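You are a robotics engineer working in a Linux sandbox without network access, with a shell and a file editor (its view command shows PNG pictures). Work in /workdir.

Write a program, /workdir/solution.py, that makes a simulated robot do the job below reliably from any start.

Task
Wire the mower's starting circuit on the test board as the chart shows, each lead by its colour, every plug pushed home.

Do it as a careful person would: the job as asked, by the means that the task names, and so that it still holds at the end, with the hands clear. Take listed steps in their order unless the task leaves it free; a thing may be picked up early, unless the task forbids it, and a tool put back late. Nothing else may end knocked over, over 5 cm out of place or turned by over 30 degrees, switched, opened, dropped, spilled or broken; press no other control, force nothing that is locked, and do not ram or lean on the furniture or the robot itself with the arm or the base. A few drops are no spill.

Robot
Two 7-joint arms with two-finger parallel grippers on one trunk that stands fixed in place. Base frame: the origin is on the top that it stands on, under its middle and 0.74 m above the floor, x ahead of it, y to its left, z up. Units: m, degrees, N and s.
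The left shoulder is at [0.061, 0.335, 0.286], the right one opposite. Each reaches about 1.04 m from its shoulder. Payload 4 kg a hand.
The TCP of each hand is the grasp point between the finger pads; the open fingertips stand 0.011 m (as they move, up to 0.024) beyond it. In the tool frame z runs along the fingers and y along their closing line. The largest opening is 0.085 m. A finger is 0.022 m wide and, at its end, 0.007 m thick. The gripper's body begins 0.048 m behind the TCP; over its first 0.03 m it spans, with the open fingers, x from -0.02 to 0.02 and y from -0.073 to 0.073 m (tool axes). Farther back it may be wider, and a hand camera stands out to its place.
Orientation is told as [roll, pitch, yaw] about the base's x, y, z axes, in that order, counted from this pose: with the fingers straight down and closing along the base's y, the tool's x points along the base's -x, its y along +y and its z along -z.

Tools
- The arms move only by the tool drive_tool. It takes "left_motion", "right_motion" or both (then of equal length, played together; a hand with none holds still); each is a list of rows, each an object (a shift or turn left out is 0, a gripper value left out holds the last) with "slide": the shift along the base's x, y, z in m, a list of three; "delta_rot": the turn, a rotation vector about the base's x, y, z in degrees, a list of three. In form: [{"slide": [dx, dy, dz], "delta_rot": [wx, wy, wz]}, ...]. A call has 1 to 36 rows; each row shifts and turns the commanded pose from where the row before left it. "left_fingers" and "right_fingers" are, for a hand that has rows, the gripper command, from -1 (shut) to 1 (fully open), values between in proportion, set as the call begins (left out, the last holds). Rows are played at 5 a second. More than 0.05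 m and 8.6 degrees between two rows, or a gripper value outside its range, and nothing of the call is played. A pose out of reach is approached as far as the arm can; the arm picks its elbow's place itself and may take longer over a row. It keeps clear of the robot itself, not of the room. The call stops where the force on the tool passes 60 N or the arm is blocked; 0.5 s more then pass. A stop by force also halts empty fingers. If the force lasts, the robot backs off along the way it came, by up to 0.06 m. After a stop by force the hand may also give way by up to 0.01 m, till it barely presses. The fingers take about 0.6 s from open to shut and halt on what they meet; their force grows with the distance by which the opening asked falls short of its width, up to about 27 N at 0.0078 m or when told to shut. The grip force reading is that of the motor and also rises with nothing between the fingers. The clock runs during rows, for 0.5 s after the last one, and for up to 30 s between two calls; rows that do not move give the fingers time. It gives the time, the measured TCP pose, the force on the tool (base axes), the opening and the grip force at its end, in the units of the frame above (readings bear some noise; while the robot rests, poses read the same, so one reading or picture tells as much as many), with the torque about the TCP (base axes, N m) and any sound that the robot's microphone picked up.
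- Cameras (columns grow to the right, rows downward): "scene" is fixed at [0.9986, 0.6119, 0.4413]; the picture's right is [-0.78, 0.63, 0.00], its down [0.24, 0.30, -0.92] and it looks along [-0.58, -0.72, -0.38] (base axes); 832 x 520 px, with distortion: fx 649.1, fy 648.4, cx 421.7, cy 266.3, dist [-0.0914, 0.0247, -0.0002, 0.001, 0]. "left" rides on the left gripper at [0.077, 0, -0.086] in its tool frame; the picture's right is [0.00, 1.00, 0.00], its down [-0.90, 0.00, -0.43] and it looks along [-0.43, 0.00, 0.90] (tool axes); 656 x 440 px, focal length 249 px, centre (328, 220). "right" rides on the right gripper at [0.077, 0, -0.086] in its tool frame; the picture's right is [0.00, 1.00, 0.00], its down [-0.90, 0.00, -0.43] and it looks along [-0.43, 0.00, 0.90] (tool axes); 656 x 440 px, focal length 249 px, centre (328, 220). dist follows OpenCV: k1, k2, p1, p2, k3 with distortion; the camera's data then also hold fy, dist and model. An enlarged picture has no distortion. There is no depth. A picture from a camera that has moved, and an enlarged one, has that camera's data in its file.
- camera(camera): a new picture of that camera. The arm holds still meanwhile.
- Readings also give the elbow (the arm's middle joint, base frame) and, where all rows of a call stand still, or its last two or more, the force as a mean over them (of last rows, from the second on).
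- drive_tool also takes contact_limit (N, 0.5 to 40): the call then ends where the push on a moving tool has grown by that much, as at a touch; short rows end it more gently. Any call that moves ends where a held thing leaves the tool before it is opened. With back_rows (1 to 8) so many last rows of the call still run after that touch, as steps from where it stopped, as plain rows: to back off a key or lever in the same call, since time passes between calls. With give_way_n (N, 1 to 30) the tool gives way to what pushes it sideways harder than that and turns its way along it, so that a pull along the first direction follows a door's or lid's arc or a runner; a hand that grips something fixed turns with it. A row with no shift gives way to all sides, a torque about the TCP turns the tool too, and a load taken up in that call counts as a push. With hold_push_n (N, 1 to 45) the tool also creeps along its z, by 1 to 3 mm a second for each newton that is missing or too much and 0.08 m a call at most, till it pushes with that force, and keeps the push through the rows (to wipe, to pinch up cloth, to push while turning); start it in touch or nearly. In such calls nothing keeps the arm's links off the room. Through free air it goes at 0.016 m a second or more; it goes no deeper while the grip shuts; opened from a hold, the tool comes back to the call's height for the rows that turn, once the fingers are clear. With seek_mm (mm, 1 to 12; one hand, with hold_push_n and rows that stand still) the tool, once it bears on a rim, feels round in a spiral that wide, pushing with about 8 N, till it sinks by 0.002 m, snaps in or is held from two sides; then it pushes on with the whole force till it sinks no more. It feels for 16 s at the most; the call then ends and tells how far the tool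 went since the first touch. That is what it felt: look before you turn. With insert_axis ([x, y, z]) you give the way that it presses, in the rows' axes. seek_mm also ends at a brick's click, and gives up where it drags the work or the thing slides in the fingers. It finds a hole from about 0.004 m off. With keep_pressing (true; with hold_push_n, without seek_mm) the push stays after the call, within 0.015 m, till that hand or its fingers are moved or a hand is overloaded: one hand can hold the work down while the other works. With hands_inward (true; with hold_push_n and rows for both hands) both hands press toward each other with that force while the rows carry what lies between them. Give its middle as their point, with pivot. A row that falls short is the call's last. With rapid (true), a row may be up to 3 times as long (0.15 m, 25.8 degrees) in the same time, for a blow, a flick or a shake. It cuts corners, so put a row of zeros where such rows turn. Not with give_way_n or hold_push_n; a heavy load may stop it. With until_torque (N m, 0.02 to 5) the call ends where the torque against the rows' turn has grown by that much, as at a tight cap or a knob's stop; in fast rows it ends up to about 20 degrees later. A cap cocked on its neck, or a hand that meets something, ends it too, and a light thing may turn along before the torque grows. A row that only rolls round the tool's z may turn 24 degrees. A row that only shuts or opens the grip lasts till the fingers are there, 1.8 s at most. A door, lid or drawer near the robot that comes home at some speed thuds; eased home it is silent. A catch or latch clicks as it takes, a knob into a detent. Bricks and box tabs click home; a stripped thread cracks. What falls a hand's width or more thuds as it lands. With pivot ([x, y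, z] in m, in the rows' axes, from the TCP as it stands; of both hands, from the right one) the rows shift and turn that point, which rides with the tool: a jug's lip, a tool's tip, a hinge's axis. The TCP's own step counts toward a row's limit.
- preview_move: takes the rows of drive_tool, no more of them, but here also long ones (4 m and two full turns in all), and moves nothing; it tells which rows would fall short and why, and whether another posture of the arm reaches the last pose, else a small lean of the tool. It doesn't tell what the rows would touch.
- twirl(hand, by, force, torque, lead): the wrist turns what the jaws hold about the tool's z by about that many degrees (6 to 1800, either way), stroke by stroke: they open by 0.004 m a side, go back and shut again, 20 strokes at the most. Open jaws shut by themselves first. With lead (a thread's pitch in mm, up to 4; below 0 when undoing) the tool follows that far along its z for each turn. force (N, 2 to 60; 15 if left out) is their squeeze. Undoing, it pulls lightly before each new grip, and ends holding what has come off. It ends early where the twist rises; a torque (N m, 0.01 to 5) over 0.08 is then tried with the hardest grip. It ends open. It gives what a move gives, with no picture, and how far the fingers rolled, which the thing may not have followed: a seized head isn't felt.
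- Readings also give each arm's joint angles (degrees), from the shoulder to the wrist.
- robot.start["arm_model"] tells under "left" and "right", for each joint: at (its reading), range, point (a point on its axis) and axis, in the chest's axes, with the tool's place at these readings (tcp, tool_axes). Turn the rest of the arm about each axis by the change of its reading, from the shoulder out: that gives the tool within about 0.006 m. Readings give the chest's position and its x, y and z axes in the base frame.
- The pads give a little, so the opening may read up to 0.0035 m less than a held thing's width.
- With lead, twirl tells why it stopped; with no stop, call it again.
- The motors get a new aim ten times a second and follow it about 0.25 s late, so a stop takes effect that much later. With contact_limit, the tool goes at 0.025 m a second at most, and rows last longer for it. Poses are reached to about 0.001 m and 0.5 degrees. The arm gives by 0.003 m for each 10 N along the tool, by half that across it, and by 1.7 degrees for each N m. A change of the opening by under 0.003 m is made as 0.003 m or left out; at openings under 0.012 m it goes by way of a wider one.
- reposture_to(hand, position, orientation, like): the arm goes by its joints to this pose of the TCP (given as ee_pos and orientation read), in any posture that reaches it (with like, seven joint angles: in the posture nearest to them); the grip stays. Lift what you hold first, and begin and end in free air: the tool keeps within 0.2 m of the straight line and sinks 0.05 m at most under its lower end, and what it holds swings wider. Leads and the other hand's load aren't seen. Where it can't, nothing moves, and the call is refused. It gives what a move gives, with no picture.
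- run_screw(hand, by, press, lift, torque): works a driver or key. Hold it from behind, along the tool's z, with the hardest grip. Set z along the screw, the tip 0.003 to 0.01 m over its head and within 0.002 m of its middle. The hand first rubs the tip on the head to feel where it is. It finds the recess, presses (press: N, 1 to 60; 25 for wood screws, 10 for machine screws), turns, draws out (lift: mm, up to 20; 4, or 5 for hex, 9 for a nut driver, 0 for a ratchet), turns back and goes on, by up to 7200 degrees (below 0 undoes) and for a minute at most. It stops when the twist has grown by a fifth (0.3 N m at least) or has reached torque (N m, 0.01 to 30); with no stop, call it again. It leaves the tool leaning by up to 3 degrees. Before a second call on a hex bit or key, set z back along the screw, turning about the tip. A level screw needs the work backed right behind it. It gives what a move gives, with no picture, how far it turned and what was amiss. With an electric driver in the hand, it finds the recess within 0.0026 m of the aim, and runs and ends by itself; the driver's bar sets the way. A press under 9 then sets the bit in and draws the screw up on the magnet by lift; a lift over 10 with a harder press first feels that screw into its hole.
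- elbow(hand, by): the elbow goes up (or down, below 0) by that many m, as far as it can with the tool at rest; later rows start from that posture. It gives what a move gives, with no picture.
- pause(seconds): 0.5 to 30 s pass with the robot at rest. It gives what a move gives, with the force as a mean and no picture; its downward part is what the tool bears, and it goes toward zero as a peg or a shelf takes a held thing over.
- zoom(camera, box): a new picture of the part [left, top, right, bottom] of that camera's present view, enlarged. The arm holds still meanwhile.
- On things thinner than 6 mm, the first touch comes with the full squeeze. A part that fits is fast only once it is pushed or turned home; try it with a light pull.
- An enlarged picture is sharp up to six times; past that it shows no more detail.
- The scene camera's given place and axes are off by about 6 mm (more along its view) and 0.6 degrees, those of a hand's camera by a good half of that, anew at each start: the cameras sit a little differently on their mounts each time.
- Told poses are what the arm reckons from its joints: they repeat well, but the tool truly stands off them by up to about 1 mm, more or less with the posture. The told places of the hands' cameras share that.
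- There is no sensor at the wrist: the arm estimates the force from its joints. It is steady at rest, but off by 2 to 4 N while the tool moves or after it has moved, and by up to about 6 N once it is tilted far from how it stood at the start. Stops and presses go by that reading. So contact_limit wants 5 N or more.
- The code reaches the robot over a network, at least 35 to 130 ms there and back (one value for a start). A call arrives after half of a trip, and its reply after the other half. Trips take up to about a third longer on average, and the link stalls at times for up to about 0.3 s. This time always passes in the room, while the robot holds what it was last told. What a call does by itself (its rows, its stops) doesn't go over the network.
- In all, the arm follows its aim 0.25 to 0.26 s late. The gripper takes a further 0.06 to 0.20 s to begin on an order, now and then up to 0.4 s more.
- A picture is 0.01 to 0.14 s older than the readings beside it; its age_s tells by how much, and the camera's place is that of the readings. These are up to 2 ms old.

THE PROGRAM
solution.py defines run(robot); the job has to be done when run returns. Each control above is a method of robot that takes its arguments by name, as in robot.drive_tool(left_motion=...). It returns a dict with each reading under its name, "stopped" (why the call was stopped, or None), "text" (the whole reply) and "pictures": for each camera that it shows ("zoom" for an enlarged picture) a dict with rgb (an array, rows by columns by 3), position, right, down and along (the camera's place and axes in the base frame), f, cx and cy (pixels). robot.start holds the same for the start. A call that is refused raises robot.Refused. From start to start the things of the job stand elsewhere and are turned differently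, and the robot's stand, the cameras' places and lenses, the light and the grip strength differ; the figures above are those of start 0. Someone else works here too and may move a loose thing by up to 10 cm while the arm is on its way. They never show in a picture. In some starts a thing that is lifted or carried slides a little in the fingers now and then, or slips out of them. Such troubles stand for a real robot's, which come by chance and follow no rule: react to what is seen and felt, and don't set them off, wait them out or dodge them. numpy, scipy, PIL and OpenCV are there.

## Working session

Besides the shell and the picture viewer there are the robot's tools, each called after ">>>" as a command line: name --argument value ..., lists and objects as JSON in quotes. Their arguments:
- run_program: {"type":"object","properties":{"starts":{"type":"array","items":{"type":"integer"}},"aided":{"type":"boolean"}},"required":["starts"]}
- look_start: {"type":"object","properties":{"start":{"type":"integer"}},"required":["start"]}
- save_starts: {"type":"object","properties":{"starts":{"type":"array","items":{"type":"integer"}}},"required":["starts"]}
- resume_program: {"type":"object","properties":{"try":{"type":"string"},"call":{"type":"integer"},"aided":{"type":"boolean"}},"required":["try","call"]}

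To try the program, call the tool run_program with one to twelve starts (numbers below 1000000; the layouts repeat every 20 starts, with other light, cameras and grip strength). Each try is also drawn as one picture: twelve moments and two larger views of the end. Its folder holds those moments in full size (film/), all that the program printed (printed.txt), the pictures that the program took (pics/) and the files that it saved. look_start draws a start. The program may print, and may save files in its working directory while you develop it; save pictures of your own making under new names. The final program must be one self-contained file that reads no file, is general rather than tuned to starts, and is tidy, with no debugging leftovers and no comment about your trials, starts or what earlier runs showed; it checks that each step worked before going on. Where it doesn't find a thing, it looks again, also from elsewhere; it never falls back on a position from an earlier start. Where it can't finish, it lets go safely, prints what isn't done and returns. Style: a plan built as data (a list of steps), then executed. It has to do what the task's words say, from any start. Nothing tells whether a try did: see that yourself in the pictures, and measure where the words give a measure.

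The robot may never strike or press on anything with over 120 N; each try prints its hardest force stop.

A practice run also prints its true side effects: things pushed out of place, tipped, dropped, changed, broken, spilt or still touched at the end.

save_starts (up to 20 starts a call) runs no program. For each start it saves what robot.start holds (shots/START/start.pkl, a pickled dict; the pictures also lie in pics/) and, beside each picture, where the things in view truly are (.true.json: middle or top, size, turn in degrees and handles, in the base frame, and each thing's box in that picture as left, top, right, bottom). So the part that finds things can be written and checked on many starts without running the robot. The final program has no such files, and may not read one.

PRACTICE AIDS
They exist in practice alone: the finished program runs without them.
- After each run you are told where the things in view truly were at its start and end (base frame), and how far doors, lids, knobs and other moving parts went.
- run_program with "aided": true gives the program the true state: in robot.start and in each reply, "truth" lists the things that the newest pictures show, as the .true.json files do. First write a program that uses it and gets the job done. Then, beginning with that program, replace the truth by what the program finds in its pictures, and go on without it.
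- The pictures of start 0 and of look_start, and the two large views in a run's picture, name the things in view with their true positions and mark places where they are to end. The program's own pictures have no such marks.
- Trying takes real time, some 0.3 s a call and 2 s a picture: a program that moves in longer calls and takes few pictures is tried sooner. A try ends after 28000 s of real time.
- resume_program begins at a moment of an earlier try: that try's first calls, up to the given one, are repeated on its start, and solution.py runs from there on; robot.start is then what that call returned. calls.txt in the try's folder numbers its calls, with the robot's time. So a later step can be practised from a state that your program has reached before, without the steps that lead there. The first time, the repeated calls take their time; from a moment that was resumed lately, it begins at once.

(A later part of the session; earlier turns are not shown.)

```bash
cd /workdir; cat src/a_model.py src/b_vision.py
```

```text
"""Wire the mower's starting circuit as its chart shows.

The leads lie flat and the sockets face up. A plug is therefore taken with the hand leaning over its
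cord, stood upright by tipping the hand the other way, lined up by the hand's camera and pushed in
till it snaps. Where the arm can't lean like that, the plug is first laid down in a better place.
Lengths are in metres, angles in radians, unless a name says otherwise.
"""
import copy
from collections import Counter, namedtuple
from contextlib import contextmanager

import cv2
import numpy as np
from scipy.ndimage import distance_transform_edt, map_coordinates
from scipy.optimize import least_squares
from scipy.spatial.transform import Rotation

DEG = np.pi / 180
UP = np.array([0.0, 0.0, 1.0])
HANDS = ("left", "right")

# ---------------------------------------------------------------------------------------------
# The things. Board frame: origin under the plate's middle, x to its front, y toward the solenoid.
# ---------------------------------------------------------------------------------------------

BOARD_BOXES = [  # least corner, greatest corner, material
    ((-0.105, -0.210, 0.000), (0.105, 0.210, 0.012), "wood"),
    ((-0.080, -0.193, 0.012), (-0.009, -0.079, 0.098), "dark"),
    ((-0.077, 0.030, 0.012), (-0.025, 0.168, 0.072), "brass"),
    ((0.031, -0.193, 0.012), (0.085, -0.067, 0.052), "grey"),
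    ((0.031, -0.016, 0.012), (0.085, 0.072, 0.052), "dark"),
    ((0.028, 0.072, 0.012), (0.088, 0.174, 0.074), "dark"),
    ((0.040, 0.174, 0.024), (0.076, 0.196, 0.061), "dark"),
]
SOCKETS = {
    "battery -": (-0.0521, -0.1698, 0.098), "battery +": (-0.0521, -0.1018, 0.098),
    "solenoid COIL": (-0.0567, 0.053, 0.072), "solenoid IN": (-0.0567, 0.099, 0.072),
    "solenoid OUT": (-0.0567, 0.145, 0.072),
    "switch LIGHTS": (0.0528, -0.1309, 0.052), "switch START": (0.0528, -0.0889, 0.052),
    "motor -": (0.053, 0.0059, 0.052), "motor +": (0.053, 0.0519, 0.052),
}
RING_RADIUS, BUSHING_RADIUS = 0.0073, 0.003  # round each socket's hole
LABEL_OFFSET = (0.023, 0.0, 0.00025)  # from a socket to the middle of its white label
LABEL_HALF = (0.0071, 0.0181)

# The chart is a leaning panel; places on it are (across from its middle, up from its foot).
CHART_HALF_WIDTH, CHART_HEIGHT, CHART_DEPTH, CHART_SLOPE = 0.21, 0.30, 0.193, 62 * DEG
CHART_TERMINALS = {
    "battery -": (-0.1595, 0.174), "battery +": (-0.0885, 0.174),
    "solenoid COIL": (0.072, 0.180), "solenoid IN": (0.120, 0.180), "solenoid OUT": (0.168, 0.180),
    "switch LIGHTS": (-0.120, 0.087), "switch START": (-0.076, 0.087),
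    "motor -": (0.0235, 0.087), "motor +": (0.072, 0.087),
}
CHART_FRAMES = [(-0.184, 0.157, -0.0645, 0.240), (0.047, 0.163, 0.193, 0.246),
                (-0.186, 0.019, -0.055, 0.104), (0.001, 0.019, 0.095, 0.104)]
CHART_TEXTS = [(-0.185, 0.278, 0.185, 0.292), (-0.177, 0.219, -0.072, 0.234), (0.057, 0.224, 0.183, 0.241),
               (0.054, 0.196, 0.186, 0.208), (-0.180, 0.025, -0.062, 0.039), (0.006, 0.029, 0.088, 0.036),
               (-0.139, 0.060, -0.058, 0.068), (-0.172, 0.200, -0.146, 0.205), (0.011, 0.068, 0.037, 0.073)]

COLOURS = ("yellow", "red", "blue", "black")  # in this order the fewest leads get in the hand's way
PLUG_RADIUS, PLUG_FACE, PLUG_TIP = 0.006, 0.015, 0.029  # its face and its pin's tip, from its middle
OPEN = 0.022  # the fingers' opening for taking a plug
LEAD_SPARE = 0.19  # a lead is this much longer than the way between its sockets


class Trouble(Exception):
    """A step didn't work out; the message says how."""


class Stuck(Trouble):
    """A plug can't be found, or can't be handled where it is."""


class Askew(Trouble):
    """Seen from close by, a plug doesn't lie as the move to it supposes."""

    def __init__(self, plug):
        super().__init__("its plug lies askew")
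        self.plug = plug


# ---------------------------------------------------------------------------------------------
# Geometry
# ---------------------------------------------------------------------------------------------

def unit(v):
    return v / (np.linalg.norm(v, axis=-1, keepdims=True) + 1e-12)


def wrap(angle):
    return (angle + np.pi) % (2 * np.pi) - np.pi


def heading(angle):
    return np.stack([np.cos(angle), np.sin(angle), np.zeros_like(angle)], -1)


def bearing(v):
    return np.arctan2(v[..., 1], v[..., 0])


def spin(axis, angle):
    """Rotation matrices about the coordinate axis 0, 1 or 2."""
    angle = np.asarray(angle, float)
    i, j = (axis + 1) % 3, (axis + 2) % 3
    m = np.zeros(angle.shape + (3, 3))
    m[..., axis, axis] = 1
    m[..., i, i] = m[..., j, j] = np.cos(angle)
    m[..., j, i] = np.sin(angle)
    m[..., i, j] = -np.sin(angle)
    return m


def turned(rotation, v):
    return (rotation @ np.asarray(v, float)[..., None])[..., 0]


def transposed(rotation):
    return np.swapaxes(rotation, -1, -2)


def grid(*axes):
    """Every combination of the values, a row each."""
    return np.stack(np.meshgrid(*axes, indexing="ij"), -1).reshape(-1, len(axes))


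def span(half, step):
    n = int(round(half / step))
    return np.arange(-n, n + 1) * step


def placed(pose, points):
    """Points of a thing that stands at pose (x, y, yaw), in the base frame; poses may be many."""
    pose = np.asarray(pose, float)
    shift = np.concatenate([pose[..., :2], np.zeros_like(pose[..., :1])], -1)
    moved = np.asarray(points, float) @ transposed(spin(2, pose[..., 2]))
    return moved + (shift[..., None, :] if pose.ndim > 1 else shift)


def relative(pose, points):
    return (points - [pose[0], pose[1], 0]) @ spin(2, pose[2])


def box_distance(points, low, high):
    outside = np.maximum(np.subtract(low, points), np.subtract(points, high))
    return np.linalg.norm(np.maximum(outside, 0), axis=-1) + np.minimum(outside.max(-1), 0)


def segment_distance(points, a, b):
    t = np.clip((points - a) @ (b - a) / ((b - a) @ (b - a) + 1e-12), 0, 1)
    return np.linalg.norm(points - a - t[..., None] * (b - a), axis=-1)


def hidden_by_board(board, eye, points):
    """Which of the points the board's parts hide from the eye."""
    eye, points = relative(board, eye), relative(board, points)
    way = points - eye
    way = np.where(np.abs(way) < 1e-9, 1e-9, way)
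    hidden = np.zeros(points.shape[:-1], bool)
    for low, high, _ in BOARD_BOXES:
        a, b = (low - eye) / way, (high - eye) / way
        enter, leave = np.minimum(a, b).max(-1), np.maximum(a, b).min(-1)
        hidden |= (enter < leave) & (enter < 0.995) & (leave > 0)
    return hidden


def on_chart(across, up):
    """Places on the chart's panel in the chart's frame (origin at the middle of its foot, x to its front)."""
    across, up = np.broadcast_arrays(across, up)
    return np.stack([-up * np.cos(CHART_SLOPE), across, up * np.sin(CHART_SLOPE)], -1)


# ---------------------------------------------------------------------------------------------
# Pictures
# ---------------------------------------------------------------------------------------------

class View:
    """A picture with its camera. mount is the camera's error: a shift and a turn in its own axes."""

    def __init__(self, picture, mount=np.zeros(6)):
        self.picture, self.cover = picture, None
        self.rgb = np.asarray(picture["rgb"], np.float32)
        self.size = np.array(self.rgb.shape[1::-1])
        self.focal = np.array([picture["f"], picture.get("fy", picture["f"])])
        self.centre = np.array([picture["cx"], picture["cy"]])
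        self.radial = picture["dist"][:2] if "dist" in picture else None
        self.remount(mount)

    def remount(self, mount):
        axes = np.array([self.picture[name] for name in ("right", "down", "along")], float)
        self.eye = self.picture["position"] + mount[:3] @ axes
        self.axes = Rotation.from_rotvec(mount[3:]).as_matrix().T @ axes
        return self

    def project(self, points):
        local = (points - self.eye) @ self.axes.T
        flat = local[..., :2] / np.maximum(local[..., 2:], 1e-3)
        if self.radial is not None:
            r2 = np.minimum((flat ** 2).sum(-1, keepdims=True), 1.5)
            flat = flat * (1 + self.radial[0] * r2 + self.radial[1] * r2 ** 2)
        return flat * self.focal + self.centre

    def scale(self, point):
        """Pixels to the metre at this point."""
        return self.focal[0] / ((point - self.eye) @ self.axes[2])

    def inside(self, pixels, border=2):
        return ((pixels > border) & (pixels < self.size - border)).all(-1)

    def sample(self, image, pixels):
        """The image's values at these pixels, interpolated."""
        flat = pixels.reshape(-1, 2).astype(np.float32) - 0.5
        count = len(flat)
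        flat = np.resize(flat, (count // 4096 + 1, 4096, 2))
        values = cv2.remap(image, flat, None, cv2.INTER_LINEAR, borderMode=cv2.BORDER_REPLICATE)
        return values.reshape((-1,) + image.shape[2:])[:count].reshape(pixels.shape[:-1] + image.shape[2:])

    def shows(self, points):
        """Which points lie in the picture and not behind the robot's own parts."""
        pixels = self.project(points)
        if self.cover is None:
            return self.inside(pixels)
        return self.inside(pixels) & (self.sample(self.cover, pixels) > (points - self.eye) @ self.axes[2])

    def cover_with(self, balls):
        """Notes how far the camera sees at each pixel, with these balls (x, y, z, radius) in its way."""
        self.cover = np.full(self.rgb.shape[:2], 9, np.float32)
        depths = (balls[:, :3] - self.eye) @ self.axes[2]
        for i in np.argsort(-depths):
            if depths[i] > balls[i, 3] + 0.01:
                size = int(self.focal[0] * balls[i, 3] / depths[i] * 1.15) + 2
                cv2.circle(self.cover, tuple(int(c) for c in self.project(balls[i, :3])), size, float(depths[i]), -1)


def blurred(image, sigma):
    return cv2.GaussianBlur(np.asarray(image, np.float32), (0, 0), sigma)


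def correlation(samples, pattern):
    """Normalised correlation along the last axis."""
    return (unit(samples - samples.mean(-1, keepdims=True)) * unit(pattern - pattern.mean())).sum(-1)


def best_apart(poses, scores, count, apart=0.06):
    """The best few poses that lie apart from one another."""
    scores, best = scores.copy(), []
    while len(best) < count and scores.max() > -np.inf:
        best.append(poses[scores.argmax()])
        scores[np.linalg.norm(poses[:, :2] - best[-1][:2], axis=1) < apart] = -np.inf
    return best


# ---- the board -------------------------------------------------------------------------------

LOOKS = {  # brightness, yellowness
    "table": (0.8, 0.0), "wood": (0.8, 0.55), "dark": (0.0, 0.0), "brass": (0.8, 1.0), "grey": (0.6, -0.1)}


def board_surface(step):
    """Points on the board's parts and on the table round it, with how they look."""
    points, looks = [], []
    for low, high, material in [((-0.135, -0.24, -0.001), (0.135, 0.24, 0.0), "table")] + BOARD_BOXES:
        ticks = [np.linspace(a, b, 2 * max(1, round((b - a) / step)) + 1)[1::2] for a, b in zip(low, high)]
        faces = [(2, high[2])]
        if high[2] > 0.02:
            faces += [(axis, side[axis]) for axis in (0, 1) for side in (low, high)]
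        for axis, level in faces:
            face = grid(*[[level] if i == axis else ticks[i] for i in range(3)])
            points.append(face)
            looks += [LOOKS[material]] * len(face)
    return np.concatenate(points), np.array(looks)


def guess_board(view, count=4):
    """Likely poses of the board in a picture from afar, the best first, each with its score."""
    _, green, blue = np.moveaxis(view.rgb, -1, 0)
    maps = np.dstack([np.minimum(np.log(view.rgb.max(-1) + 15), np.log(np.median(view.rgb.max(-1)) + 15)),
                      (green - blue) / (green + blue + 20)])

    def scores(poses, near, step, blur):
        points, looks = board_surface(step)
        seen = ~hidden_by_board(near, view.eye, placed(near, points))
        image, result = blurred(maps, blur), []
        for some in np.array_split(poses, len(poses) // 2000 + 1):
            values = view.sample(image, view.project(placed(some, points[seen])))
            result.append(sum(correlation(values[..., i], looks[seen, i]) for i in (0, 1)) / 2)
        return np.concatenate(result)

    middle = view.eye - view.axes[2] * view.eye[2] / view.axes[2, 2]
    poses = grid(np.arange(-0.1, 0.95, 0.02), span(1.1, 0.02), span(30 * DEG, 10 * DEG))
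    poses = poses[view.inside(view.project(poses * [1, 1, 0]), 40)]
    poses = poses[np.linalg.norm(poses[:, :2] - middle[:2], axis=1) < 0.45]
    guesses = []
    for pose in best_apart(poses, scores(poses, [middle[0], middle[1], 0], 0.028, 5), count, 0.12):
        for shift, turn, blur in ((0.006, 2.5 * DEG, 2.5), (0.002, 0.8 * DEG, 1.5)):
            near = pose + grid(span(4 * shift, shift), span(4 * shift, shift), span(3 * turn, turn))
            score = scores(near, pose, 0.012, blur)
            pose = near[score.argmax()]
        guesses.append((score.max(), pose))
    return sorted(guesses, key=lambda guess: -guess[0])


def label_edges(sockets=SOCKETS):
    """Points on the edges of the sockets' labels and their outward normals, in the board's frame."""
    outline = [(side, along, side, 0) for side in (-1, 1) for along in np.linspace(-0.85, 0.85, 8)]
    outline += [(along, side, 0, side) for side in (-1, 1) for along in np.linspace(-0.7, 0.7, 6)]
    outline = np.array(outline)
    flat = np.zeros((len(outline), 1))
    points = [np.add(SOCKETS[name], LABEL_OFFSET) + np.c_[outline[:, :2] * LABEL_HALF, flat] for name in sockets]
    return np.concatenate(points), np.tile(np.c_[outline[:, 2:], flat], (len(points), 1))


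def match_labels(view, poses, reach, sockets=SOCKETS):
    """Of these board poses, the one whose labels lie best on white patches, and a score up to 1."""
    points, normals = label_edges(sockets)
    seen = view.shows(placed(poses.mean(0), points))
    if seen.sum() < 12:
        return poses.mean(0), 0.0
    points, normals = points[seen], normals[seen]
    scale = view.focal[0] / np.linalg.norm(placed(poses.mean(0), points.mean(0)) - view.eye)
    white = np.log(blurred(view.rgb[..., 2], max(0.6, 0.3 * reach * scale)) + 15)
    scores = []
    for some in np.array_split(poses, len(poses) // 2000 + 1):
        inner, outer = (view.sample(white, view.project(placed(some, points + side * reach * normals)))
                        for side in (-1, 1))
        scores.append(np.clip((inner - outer) / 0.3, -1, 1).mean(-1))
    scores = np.concatenate(scores)
    return poses[scores.argmax()], scores.max()


def match_board(view, guess):
    """The board's pose in a picture from above, up to a hand's width from the guess, and a score up to 1."""
    poses = guess + grid(span(0.1, 0.005), span(0.13, 0.005), span(21 * DEG, 1.5 * DEG))
    return match_near(view, match_labels(view, poses, 0.004)[0], turn=1.5 * DEG)


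def match_near(view, board, sockets=SOCKETS, turn=0.0):
    """The pose near this one at which the board's labels lie best in the picture, and a score up to 1."""
    for half, step, reach in ((0.012, 0.0015, 0.002), (0.0016, 0.0004, 0.001)):
        poses = board + grid(span(half, step), span(half, step), span(turn, 0.3 * DEG))
        board, score = match_labels(view, poses, reach, sockets)
    return board, score


def trace_edges(view, image, points, normals, reach, least):
    """Seeks, across each edge, where the image falls most steeply going outward.
    Gives which edges were found, their pixels and their normals in the picture."""
    pixels = view.project(points)
    along = unit(view.project(points + 1e-3 * np.cross(UP, normals)) - pixels)
    across = along[:, ::-1] * [1, -1]
    scale = ((view.project(points + 1e-3 * normals) - pixels) * across).sum(-1) / 1e-3
    across *= np.sign(scale)[:, None]
    offsets = np.maximum(np.abs(scale) * reach, 1.5)[:, None] * np.linspace(-1, 1, 61)
    line = pixels[:, None] + offsets[..., None] * across[:, None]
    fall = view.sample(image, line - 0.7 * across[:, None]) - view.sample(image, line + 0.7 * across[:, None])
    peak, rows = fall.argmax(1), np.arange(len(points))
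    weight = np.maximum(fall - 0.6 * fall[rows, peak][:, None], 0)
    weight *= np.abs(offsets - offsets[rows, peak][:, None]) < 2
    offset = (weight * offsets).sum(1) / (weight.sum(1) + 1e-9)
    found = (peak > 0) & (peak < 60) & (fall[rows, peak] > least) & view.shows(points)
    return found, pixels + offset[:, None] * across, across


def measure_labels(view, board, reach=0.0015, sockets=SOCKETS):
    """The label edges that the picture shows: their board points, pixels and normals."""
    points, normals = label_edges(sockets)
    world = placed(board, points)
    found, pixels, across = trace_edges(view, blurred(view.rgb[..., 2], 0.7), world,
                                        normals @ spin(2, board[2]).T, reach, 6)
    found &= ~hidden_by_board(board, view.eye, world)
    return points[found], pixels[found], across[found]


def calibrate(board, mounts, stations):
    """The board's pose and both cameras' mounts that fit best what was seen from the stations, and the
    typical miss in pixels. A station is a hand and its pictures from one place, each with its label edges."""
    def residuals(x):
        slack = x[15:].reshape(-1, 6)  # the arm stands a little off its told pose at each station
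        misses = [x[3:15] / np.tile([0.004] * 3 + [0.008] * 3, 2), (slack / ([0.0004] * 3 + [0.001] * 3)).ravel()]
        for (hand, pictures), error in zip(stations, slack):
            mount = x[3:15].reshape(2, 6)[HANDS.index(hand)] + error
            for view, (points, pixels, across) in pictures:
                miss = ((view.remount(mount).project(placed(x[:3], points)) - pixels) * across).sum(-1)
                misses.append(miss / (1 + (miss / 0.7) ** 2) ** 0.25)
        return np.concatenate(misses)

    x = np.r_[board, mounts["left"], mounts["right"], np.zeros(6 * len(stations))]
    fit = least_squares(residuals, x, x_scale=1e-3, max_nfev=30)
    residuals(fit.x)
    return fit.x[:3], dict(zip(HANDS, fit.x[3:15].reshape(2, 6))), np.median(np.abs(fit.fun))


def find_socket(view, hole):
    """Where the picture shows a socket, with its ring and its bushing, near this hole; and a score up to 1."""
    image, outward = blurred(np.log(view.rgb + 20), 0.8), heading(np.arange(48) * 7.5 * DEG)
    rim = view.project(hole + BUSHING_RADIUS * outward)
    across = unit(np.roll(rim, 1, 0) - np.roll(rim, -1, 0))[:, ::-1] * [1, -1]
    across *= np.sign((across * (rim - rim.mean(0))).sum()) * view.scale(hole)
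    sight, seen = unit(hole - view.eye), hole
    for reach, step in ((0.0036, 0.0003), (0.0003, 0.0001)):
        centres = seen + grid(span(reach, step), span(reach, step)) @ np.linalg.svd(sight[None])[2][1:]
        pixels = view.project(centres[:, None] + RING_RADIUS * outward)
        inner, ring, outer = (view.sample(image, pixels + side * 0.001 * across) for side in (-1, 0, 1))
        steps = np.linalg.norm([ring - inner, ring - outer, inner - outer], axis=-1)
        ridge = np.maximum(np.minimum(steps[0], steps[1]) - 0.5 * steps[2], 0)
        pixels = view.project(centres[:, None] + BUSHING_RADIUS * outward)
        inner, outer = (view.sample(image[..., 2], pixels + side * 0.0003 * across) for side in (-1, 1))
        scores = (np.tanh(ridge / 0.6) + np.tanh((inner - outer) / 0.3)).mean(1) / 2
        seen = centres[scores.argmax()]
    return seen, scores.max()


# ---- the chart -------------------------------------------------------------------------------

def chart_pattern(step):
    """The chart's print without its wires, dark on light, as an image whose rows go up the panel."""
    fine = 0.001
    image = np.ones((round(CHART_HEIGHT / fine), round(2 * CHART_HALF_WIDTH / fine)), np.float32)

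    def at(across, up):
        return round((across + CHART_HALF_WIDTH) / fine), round(up / fine)

    for frame in CHART_FRAMES:
        cv2.rectangle(image, at(*frame[:2]), at(*frame[2:]), 0.85, -1)
        cv2.rectangle(image, at(*frame[:2]), at(*frame[2:]), 0.2, 1)
    for text in CHART_TEXTS:
        cv2.rectangle(image, at(*text[:2]), at(*text[2:]), 0.5, -1)
    for terminal in CHART_TERMINALS.values():
        cv2.circle(image, at(*terminal), 7, 1.0, -1)
        cv2.circle(image, at(*terminal), 7, 0.2, 2)
    return cv2.resize(image, None, fx=fine / step, fy=fine / step, interpolation=cv2.INTER_AREA)


def find_chart(view, near, reach, turn, step):
    """The chart's pose within reach (ahead, aside) and turn of the pose near, and a score up to 1."""
    def ink(image):
        image = np.log(image + 0.05)
        return np.clip(blurred(image, 0.7) - blurred(image, 0.016 / step), -0.25, 0.1)

    pattern = chart_pattern(step)
    rows, columns = pattern.shape
    pattern = ink(pattern)[2:-2, 2:-2]
    distance = np.linalg.norm(placed(near, on_chart(0.0, CHART_HEIGHT / 2)) - view.eye)
    grey = blurred(view.rgb.mean(-1) / 255, max(0.5, 0.3 * step * view.focal[0] / distance))
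    aside, slack = round(reach[1] / step), 3
    across = (np.arange(2 - aside, columns + aside - 2) + 0.5) * step - CHART_HALF_WIDTH
    up = (np.arange(2 - slack, rows + slack - 2) + 0.5) * step
    panel = on_chart(across[None], up[:, None])
    best = (-1.0, near)
    for ahead, yaw in grid(span(reach[0], 3 * step), span(turn, 14 * step)):
        pose = np.r_[placed(near, [ahead, 0, 0])[:2], near[2] + yaw]
        points = placed(pose, panel)
        image = ink(view.sample(grey, view.project(points))) * view.shows(points)
        image += 0.01 * np.sin(np.arange(image.size, dtype=np.float32) ** 2).reshape(image.shape)
        _, score, _, (column, _) = cv2.minMaxLoc(cv2.matchTemplate(image, pattern, cv2.TM_CCOEFF_NORMED))
        if score > best[0]:
            best = (score, np.r_[placed(pose, [0, (column - aside) * step, 0])[:2], pose[2]])
    return best[1], best[0]


def read_chart(view, chart):
    """The colour of the wire at each terminal that the picture shows clearly (None for no wire)."""
    step, half, slack = 0.001, 10, 12
    ticks = np.arange(-half, half + 1)
    ring = np.exp(-((np.hypot(ticks[None], ticks[:, None]) - 7) / 1.2) ** 2).astype(np.float32)
    ticks = np.arange(-half - slack, half + slack + 1) * step
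    colours = {}
    for name, (across, up) in CHART_TERMINALS.items():
        def seen(right, above):
            return view.sample(view.rgb, view.project(placed(chart, on_chart(across + right, up + above))))

        darkness = -np.log(seen(ticks[None], ticks[:, None]).mean(-1) + 10)
        _, score, _, spot = cv2.minMaxLoc(cv2.matchTemplate(darkness, ring, cv2.TM_CCOEFF_NORMED))
        if score < 0.5:
            continue
        across, up = across + (spot[0] - slack) * step, up + (spot[1] - slack) * step
        stub = np.linspace(0.0105, 0.0145, 5) * np.sign(0.135 - up)  # wires leave toward the chart's middle
        if not view.shows(placed(chart, on_chart(across + np.array([[-0.008], [0.008]]), up + stub))).all():
            continue
        paper = np.median(seen(np.array([[-0.008], [0.008]]), stub[None]).reshape(-1, 3), 0)
        red, green, blue = np.median(seen(0.0, stub), 0) / (paper + 1)
        if min(red, green, blue) > 0.8:
            colours[name] = None
        elif abs(red - blue) < 0.25:
            colours[name] = "black"
        elif blue > red:
            colours[name] = "blue"
        else:
            colours[name] = "yellow" if green - blue > red - green else "red"
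    return colours
```

```bash
cd /workdir; cat src/b_vision2.py
```

```text
# ---- the table and the plugs -----------------------------------------------------------------

Plug = namedtuple("Plug", "score middle axis")  # the axis points to the pin


def likeness(rgb, colour):
    """How much each pixel looks like a lead of this colour; only differences between pixels mean anything."""
    red, green, blue = np.moveaxis(np.log(rgb + 8), -1, 0)
    return {"red": red - np.maximum(green, blue), "yellow": np.minimum(red, green) - blue,
            "blue": blue - np.maximum(red, green - 0.4), "black": -np.maximum(red, np.maximum(green, blue))}[colour]


def raster(board, low, high, step):
    """Points where a plug's axis would lie, on the table or the board, between two corners in the
    board's frame; rows go along x, columns along y."""
    xs, ys = np.arange(low[0], high[0], step), np.arange(low[1], high[1], step)
    points = grid(xs, ys, [PLUG_RADIUS])
    for least, greatest, _ in BOARD_BOXES:
        points[box_distance(points[:, :2], least[:2], greatest[:2]) < 0, 2] = greatest[2] + PLUG_RADIUS
    return placed(board, points).reshape(len(xs), len(ys), 3)


def plug_evidence(image):
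    """For a plug lying at each pixel with its pin down the rows: how well all its parts show, up to 1. A pixel is
    a millimetre; the layers are log red, green and blue, the likeness to the plug's colour and its lead over others."""
    def at(layer, along, aside=0):
        return np.roll(layer, (-along, -aside), (0, 1))

    def mean(layer, first, last, width=1):
        return at(cv2.blur(layer, (width, last - first + 1)), (first + last + 1) // 2)

    def best(layer, width, length=1):
        return cv2.dilate(layer, np.ones((length, width)))

    def sides(layer, aside):
        return (at(layer, 0, aside) + at(layer, 0, -aside)) / 2

    def some(amount, scale):
        return np.tanh(np.maximum(amount, 0) / scale)

    def ridge(layer, aside):
        return layer - np.maximum(at(layer, 0, aside), at(layer, 0, -aside))

    def step(along, aside):
        return some(np.sqrt(sum((at(layer, along, aside) - at(layer, -along, -aside)) ** 2 for layer in image[:3])), 0.5)

    red, own, purity = image[0], image[3], image[4]
    metal = some(np.maximum(ridge(red, 3), 0.5 * ridge(-red, 3)), 0.25)
    cord, edge = some(ridge(own, 5), 0.2), step(0, 1)
    flank, body = best(mean(edge, -10, 13), 3), mean(own, -10, 13, 3)
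    parts = [  # weight, evidence
        (4, mean(metal, 18, 26)),  # the pin
        (2, some(mean(own, 10, 14) - mean(own, 18, 23), 0.5)),
        (3, 1 - mean(best(metal, 3), 33, 39)),  # nothing beyond its tip
        (6, 1 - sides(mean(edge, 20, 30), 6)),  # nothing beside it
        (5, at(best(mean(step(1, 0), 0, 0, 11), 1, 3), 15)),  # the body's face
        (2, some(mean(best(own, 7), 11, 14) - sides(mean(own, 18, 22, 3), 5), 0.3)),
        (4, np.sqrt(at(flank, 0, 6) * at(flank, 0, -6))),  # its flanks
        (2, some(best(body, 9) - sides(body, 11), 0.4)),  # its colour
        (5, some(mean(purity, -10, 13, 7) - 0.3, 0.4)),
        (4, best(mean(cord, -30, -22), 5)),  # the cord
        (4, mean(best(cord, 13), -44, -32))]
    return np.exp(sum(weight * np.log(0.1 + 0.9 * evidence) for weight, evidence in parts) / 20)


def spot_plugs(view, colour, points, allowed, count):
    """Plugs that seem to lie at the allowed points of a millimetre raster, the best first."""
    rgb = blurred(view.sample(blurred(view.rgb, max(0.3, 0.0004 * view.scale(points.mean((0, 1))))), view.project(points)), 0.5)
    foreign = np.max([likeness(rgb, name) for name in COLOURS if name not in (colour, "black")], 0)
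    own = likeness(rgb, colour)
    layers = [*np.moveaxis(np.log(rgb + 12), -1, 0), own, 1.5 - 2 * foreign if colour == "black" else own - foreign]
    size, side = rgb.shape[1::-1], int(np.hypot(*rgb.shape[:2]))
    scores, yaws = np.zeros(rgb.shape[:2], np.float32), np.zeros(rgb.shape[:2])
    for yaw in range(0, 360, 6):
        turn = cv2.getRotationMatrix2D(np.divide(size, 2), -yaw, 1)
        turn[:, 2] += np.subtract(side, size) / 2
        image = [cv2.warpAffine(layer, turn, (side, side), borderMode=cv2.BORDER_REPLICATE) for layer in layers]
        score = cv2.warpAffine(plug_evidence(image), turn, size, flags=cv2.INTER_LINEAR | cv2.WARP_INVERSE_MAP)
        yaws[score > scores], scores = yaw * DEG, np.maximum(score, scores)
    rows = np.dstack([points, yaws + bearing(points[1, 0] - points[0, 0]), scores * (allowed & view.shows(points))]).reshape(-1, 5)
    return [Plug(row[4], row[:3], heading(row[3])) for row in best_apart(rows, rows[:, 4], count, 0.011)]


def plug_outline(slant):
    """Points on the outline of a plug whose axis makes an angle of this cosine with the line of sight, as rows:
    along the axis, aside, toward the eye, the outward normal's share along and aside, and whether it is coloured."""
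    rows = [(along, PLUG_RADIUS, 0, 0, 1, 1) for along in (-0.0105, -0.0088, -0.0055, -0.0025, *np.arange(0.001, 0.0145, 0.0019))]
    rows += [(along, 0.004 + (along + 0.013) * 0.156, 0, 0, 1, 1) for along in (-0.0145, -0.0162, -0.018, -0.0198)]
    rows += [(along, 0.0017, 0, 0, 1, 0) for along in (0.0175, 0.0195, 0.0215, 0.0235, 0.0255)]
    for end, along, radius, angles in ((1, PLUG_FACE, 0.0059, (25, 42, 55, 66)), (-1, -0.0123, 0.0057, (20, 33))):
        for angle in np.radians(angles):
            rows.append((along, radius * np.cos(angle), end * np.sign(slant) * radius * np.sin(angle),
                         end * np.sin(angle), abs(slant) * np.cos(angle), 1))
    rows += [(PLUG_TIP - 0.0003, 0.0004, 0.0006 * np.sign(slant), 1, 0, 0)]
    rows = np.array(rows)
    lengthwise = np.sqrt(1 - slant ** 2)  # what lies before or behind the body doesn't stand out
    seen_at, bulge = rows[:, 0] * lengthwise, abs(slant) * np.sqrt(np.maximum(PLUG_RADIUS ** 2 - rows[:, 1] ** 2, 0))
    rows = rows[(rows[:, 1] > 0.0041) | (rows[:, 3] != 0) | (seen_at > PLUG_FACE * lengthwise + bulge + 0.0005)
                | (seen_at < -0.012 * lengthwise - bulge)]
    return np.concatenate([rows, rows * [1, -1, 1, 1, -1, 1]]).T


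class PlugImage:
    """Tells how plugs of one colour, in poses near the expected one, fit the edges in a picture."""

    def __init__(self, view, colour, expected):
        self.view, self.outline = view, plug_outline(unit(expected.middle - view.eye) @ expected.axis)
        self.scale = view.scale(expected.middle)
        self.image, self.blurs = np.dstack([np.log(view.rgb + 12), likeness(view.rgb, colour)]), {}

    def edges(self, middles, axes):
        """The pixels on the plugs' outlines and the outward normals there."""
        view, (along, aside, toward, ahead, outward, _) = self.view, self.outline[..., None]
        side = unit(np.cross(axes, middles - view.eye))[:, None]
        points = middles[:, None] + along * axes[:, None] + aside * side + toward * np.cross(axes[:, None], side)
        pixels = view.project(points)
        sideways = unit(view.project(points + 1e-3 * side) - pixels)
        forward = unit(view.project(points + 1e-3 * axes[:, None]) - pixels)
        return pixels, unit(ahead * forward + outward * sideways)

    def contrast(self, pixels, normals, reach):
        """How much the picture looks like the plug's edge at these pixels, across reach pixels to each side."""
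        if reach not in self.blurs:
            self.blurs[reach] = blurred(self.image, 0.6 * reach)
        inner, outer = (self.view.sample(self.blurs[reach], pixels + side * reach * normals) for side in (-1, 1))
        edge = np.linalg.norm((inner - outer)[..., :3], axis=-1) / np.sqrt(3)
        return np.where(self.outline[5], (inner - outer)[..., 3] + 0.3 * edge, 2 * edge) * self.view.inside(pixels, reach)

    def scores(self, middles, axes, probe):
        """Scores up to 1 from the contrast across the outlines, taken probe metres to each side."""
        contrast = self.contrast(*self.edges(middles, axes), round(max(probe * self.scale, 1.0), 1))
        return (contrast / (np.abs(contrast) + 0.35)).mean(-1)

    def trace(self, middle, axis):
        """Where the edges near this plug's outline lie exactly: pixels, normals and how far to trust each."""
        pixels, normals = (part[0] for part in self.edges(middle[None], axis[None]))
        offsets = np.linspace(-1, 1, 41)[:, None] * max(2.5, 0.0005 * self.scale)
        contrast = self.contrast(pixels + offsets[..., None] * normals, normals, 1.2)
        peak, height = contrast.argmax(0), contrast.max(0)
        weight = np.maximum(contrast - 0.6 * height, 0) * (np.abs(offsets - offsets[peak, 0]) < 2)
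        offset = (weight * offsets).sum(0) / (weight.sum(0) + 1e-9)
        trust = np.clip(height / 0.3 - 0.3, 0, 1) * (peak > 0) * (peak < 40)
        return pixels + offset[:, None] * normals, normals, trust


def fit_plug(views, colour, expected, frame, spread):
    """The plug near the expected one that fits the pictures best, with a score up to 1. spread tells how
    far it may be off: along the frame's three axes, and turned toward its second and third."""
    images, random = [PlugImage(view, colour, expected) for view in views], np.random.default_rng(0)
    mean, cover = np.zeros(5), np.eye(5)

    def plugs(x):
        x = np.atleast_2d(x) * spread
        return expected.middle + x[:, :3] @ frame.T, unit(expected.axis + x[:, 3:] @ frame[:, 1:].T)

    def sunk(x):
        """How many millimetres the plugs would reach into the table."""
        middles, axes = plugs(x)
        return 1000 * np.maximum(PLUG_RADIUS - 0.001 + 0.013 * np.abs(axes[:, 2]) - middles[:, 2], 0)

    def scores(x, probe):
        return np.mean([image.scores(*plugs(x), probe) for image in images], 0) - 0.005 * sunk(x) ** 2

    def residuals(x):
        misses = np.concatenate([((image.edges(*plugs(x))[0][0] - pixels) * normals).sum(-1) * trust / 0.8
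                                 for image, (pixels, normals, trust) in zip(images, traces)])
        return np.r_[x, sunk(x), misses / (1 + misses ** 2) ** 0.35]

    for probe in np.repeat([0.0012, 0.0005], 4):
        tries = random.multivariate_normal(mean, cover, 400)
        elite = tries[np.argsort(0.004 * (tries ** 2).sum(1) - scores(tries, probe))[:32]]
        mean, cover = elite.mean(0), 1.5 * np.cov(elite.T) + 0.1 * cover
    for _ in range(2):
        traces = [image.trace(*(part[0] for part in plugs(mean))) for image in images]
        mean = least_squares(residuals, mean, max_nfev=12).x
    return Plug(scores(mean, 0.0006)[0], *(part[0] for part in plugs(mean)))


PLUG_RINGS = np.array([  # circles round a plug: how far along it, radius, and how surely an edge shows there or doesn't
    (0.015, 0.0059, 2), (-0.001, 0.006, 0.7), (-0.004, 0.006, 0.7), (-0.007, 0.006, 0.7), (-0.012, 0.006, 1.5),
    (-0.013, 0.005, 1), (-0.013, 0.004, 1), (-0.021, 0.0027, 1), (-0.021, 0.002, 0.5), (0.003, 0.006, -1),
    (0.007, 0.006, -1), (0.011, 0.006, -1), (-0.0098, 0.006, -1), (-0.0157, 0.0036, -1), (-0.0183, 0.0031, -1)])


def fit_held(view, colour, expected, side):
    """The plug between fingers that close along side, as its rings show near the expected one; with a score,
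    which is over 1 for a clear fit."""
    image, random = np.dstack([np.log(view.rgb + 12), likeness(view.rgb, colour)]), np.random.default_rng(0)
    near = np.cross(expected.axis, side)
    near *= np.sign(near @ (view.eye - expected.middle))
    sight = unit(np.cross(side, np.cross(expected.middle - view.eye, side)))
    frame, arc = np.array([sight, np.cross(side, sight), side]), np.radians(np.linspace(-54, 54, 15))[:, None]
    (along, radius, weights), scale = PLUG_RINGS.T[..., None, None], view.scale(expected.middle)
    onward = view.project(expected.middle + 0.01 * expected.axis) - view.project(expected.middle)

    def plugs(x):
        """Middles, axes and directions to the near side, for shifts along the frame and turns in the fingers."""
        cos, sin = np.cos(x[:, 3:]), np.sin(x[:, 3:])
        return expected.middle + x[:, :3] @ frame, cos * expected.axis + sin * near, cos * near - sin * expected.axis

    def merits(x, blur):
        middles, axes, nears = (part[:, None, None] for part in plugs(x))
        pixels = view.project(middles + along * axes + radius * (np.cos(arc) * nears + np.sin(arc) * side))
        normals = unit(np.gradient(pixels, axis=2))[..., ::-1] * [-1, 1]
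        normals *= np.sign(normals[0, 0, 7] @ onward)
        smooth = blurred(image, max(0.7, blur * scale))
        slopes = sum(view.sample(cv2.Sobel(smooth, -1, 1 - k, k), pixels) * normals[..., k, None] for k in (0, 1))
        slopes = slopes.reshape(len(x), -1, 3, 5, 4).mean(3) * max(0.7, blur * scale) / 6
        edges, face = np.linalg.norm(slopes[..., :3], axis=-1), -slopes[:, 0, :, 3] * (colour != "black")
        return ((edges / (edges + 0.03) * weights[..., 0]).sum((1, 2)) / 15 + 0.3 * (face / (np.abs(face) + 0.03)).mean(1)
                - 0.03 * np.log1p((x / [0.0015, 0.0025, 0.0008, 6 * DEG]) ** 2).sum(1))

    tries, finds = grid([0], span(0.006, 0.0002), [0], span(18 * DEG, 0.75 * DEG)), []
    for row in best_apart(np.c_[tries[:, 1], 0.018 * tries[:, 3], tries], merits(tries, 0.00017), 6, 0.0007):
        x = row[2:]
        for size, blur in ((1, 0.00014), (0.6, 0.0001), (0.4, 0.00007), (0.2, 0.00007)):
            others = np.r_[[x], x + size * random.normal(size=(250, 4)) * [0.002, 0.0002, 0.0005, 0.8 * DEG]]
            merit = merits(others, blur)
            x = others[merit.argmax()]
        finds.append((merit.max(), *x))
    score, *x = max(finds)
    return Plug(score, *(part[0] for part in plugs(np.array([x]))[:2]))


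def spot_near(view, colour, board, place, reach, count):
    """Plugs that seem to lie within reach of the place, the best first."""
    near = relative(board, place)[:2]
    points = raster(board, near - reach - 0.046, near + reach + 0.046, 0.001)
    return spot_plugs(view, colour, points, np.linalg.norm((points - place)[..., :2], axis=-1) < reach, count)


def plug_ends(plug):
    return plug.middle + np.outer([-0.022, PLUG_TIP], plug.axis)


class Table:
    """A map of where the table was last seen bare."""

    CORNER, STEP = np.array([0.45, 0.75]), 0.003

    def __init__(self, board):
        self.board, self.points = board, raster(board, -self.CORNER, self.CORNER, self.STEP)
        self.points[..., 2] = 0
        self.bare = np.zeros(self.points.shape[:2], bool)
        self.leads = {colour: self.bare.copy() for colour in COLOURS}

    def update(self, view, seen):
        """Takes in a picture from above; seen tells at which of the map's points nothing stands in its way."""
        rgb = view.sample(blurred(view.rgb, 0.6), view.project(self.points))
        logs = np.log(rgb + 8)
        tint = logs[..., [0, 2]] - logs[..., 1:2]
        grey = seen & (np.abs(tint[..., 0] - tint[..., 1]) < 0.45)
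        if grey.sum() < 500:
            return
        tint -= np.median(tint[grey], 0)
        rough = cv2.morphologyEx(logs[..., 1], cv2.MORPH_GRADIENT, np.ones((3, 3))) > 0.35
        plain = (np.abs(tint[..., 0] - tint[..., 1]) < 0.45) & (np.abs(tint) < 0.33).all(-1)
        self.bare[seen] = (plain & ~rough)[seen]
        for colour in COLOURS:
            thin = cv2.morphologyEx(likeness(rgb, colour), cv2.MORPH_TOPHAT, np.ones((7, 7))) > 0.3
            if colour == "black":
                thin &= np.abs(tint).max(-1) < 0.33
            self.leads[colour][seen] = (distance_transform_edt(~thin) <= 2)[seen]

    def free_round(self, points, colour):
        """How far from each point the table is bare, but for the lead of this colour."""
        cells = (relative(self.board, points)[..., :2] + self.CORNER) / self.STEP
        free = self.bare | self.leads[colour]
        _, parts = cv2.connectedComponents(cv2.erode(free.astype(np.uint8), np.ones((3, 3))))
        beside_board = np.unique(parts[box_distance(relative(self.board, self.points), *BOARD_BOXES[0][:2]) < 0.06])
        distances = distance_transform_edt(free) * self.STEP * np.isin(parts, beside_board[beside_board > 0])
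        return map_coordinates(distances, np.moveaxis(cells, -1, 0), order=1)
```

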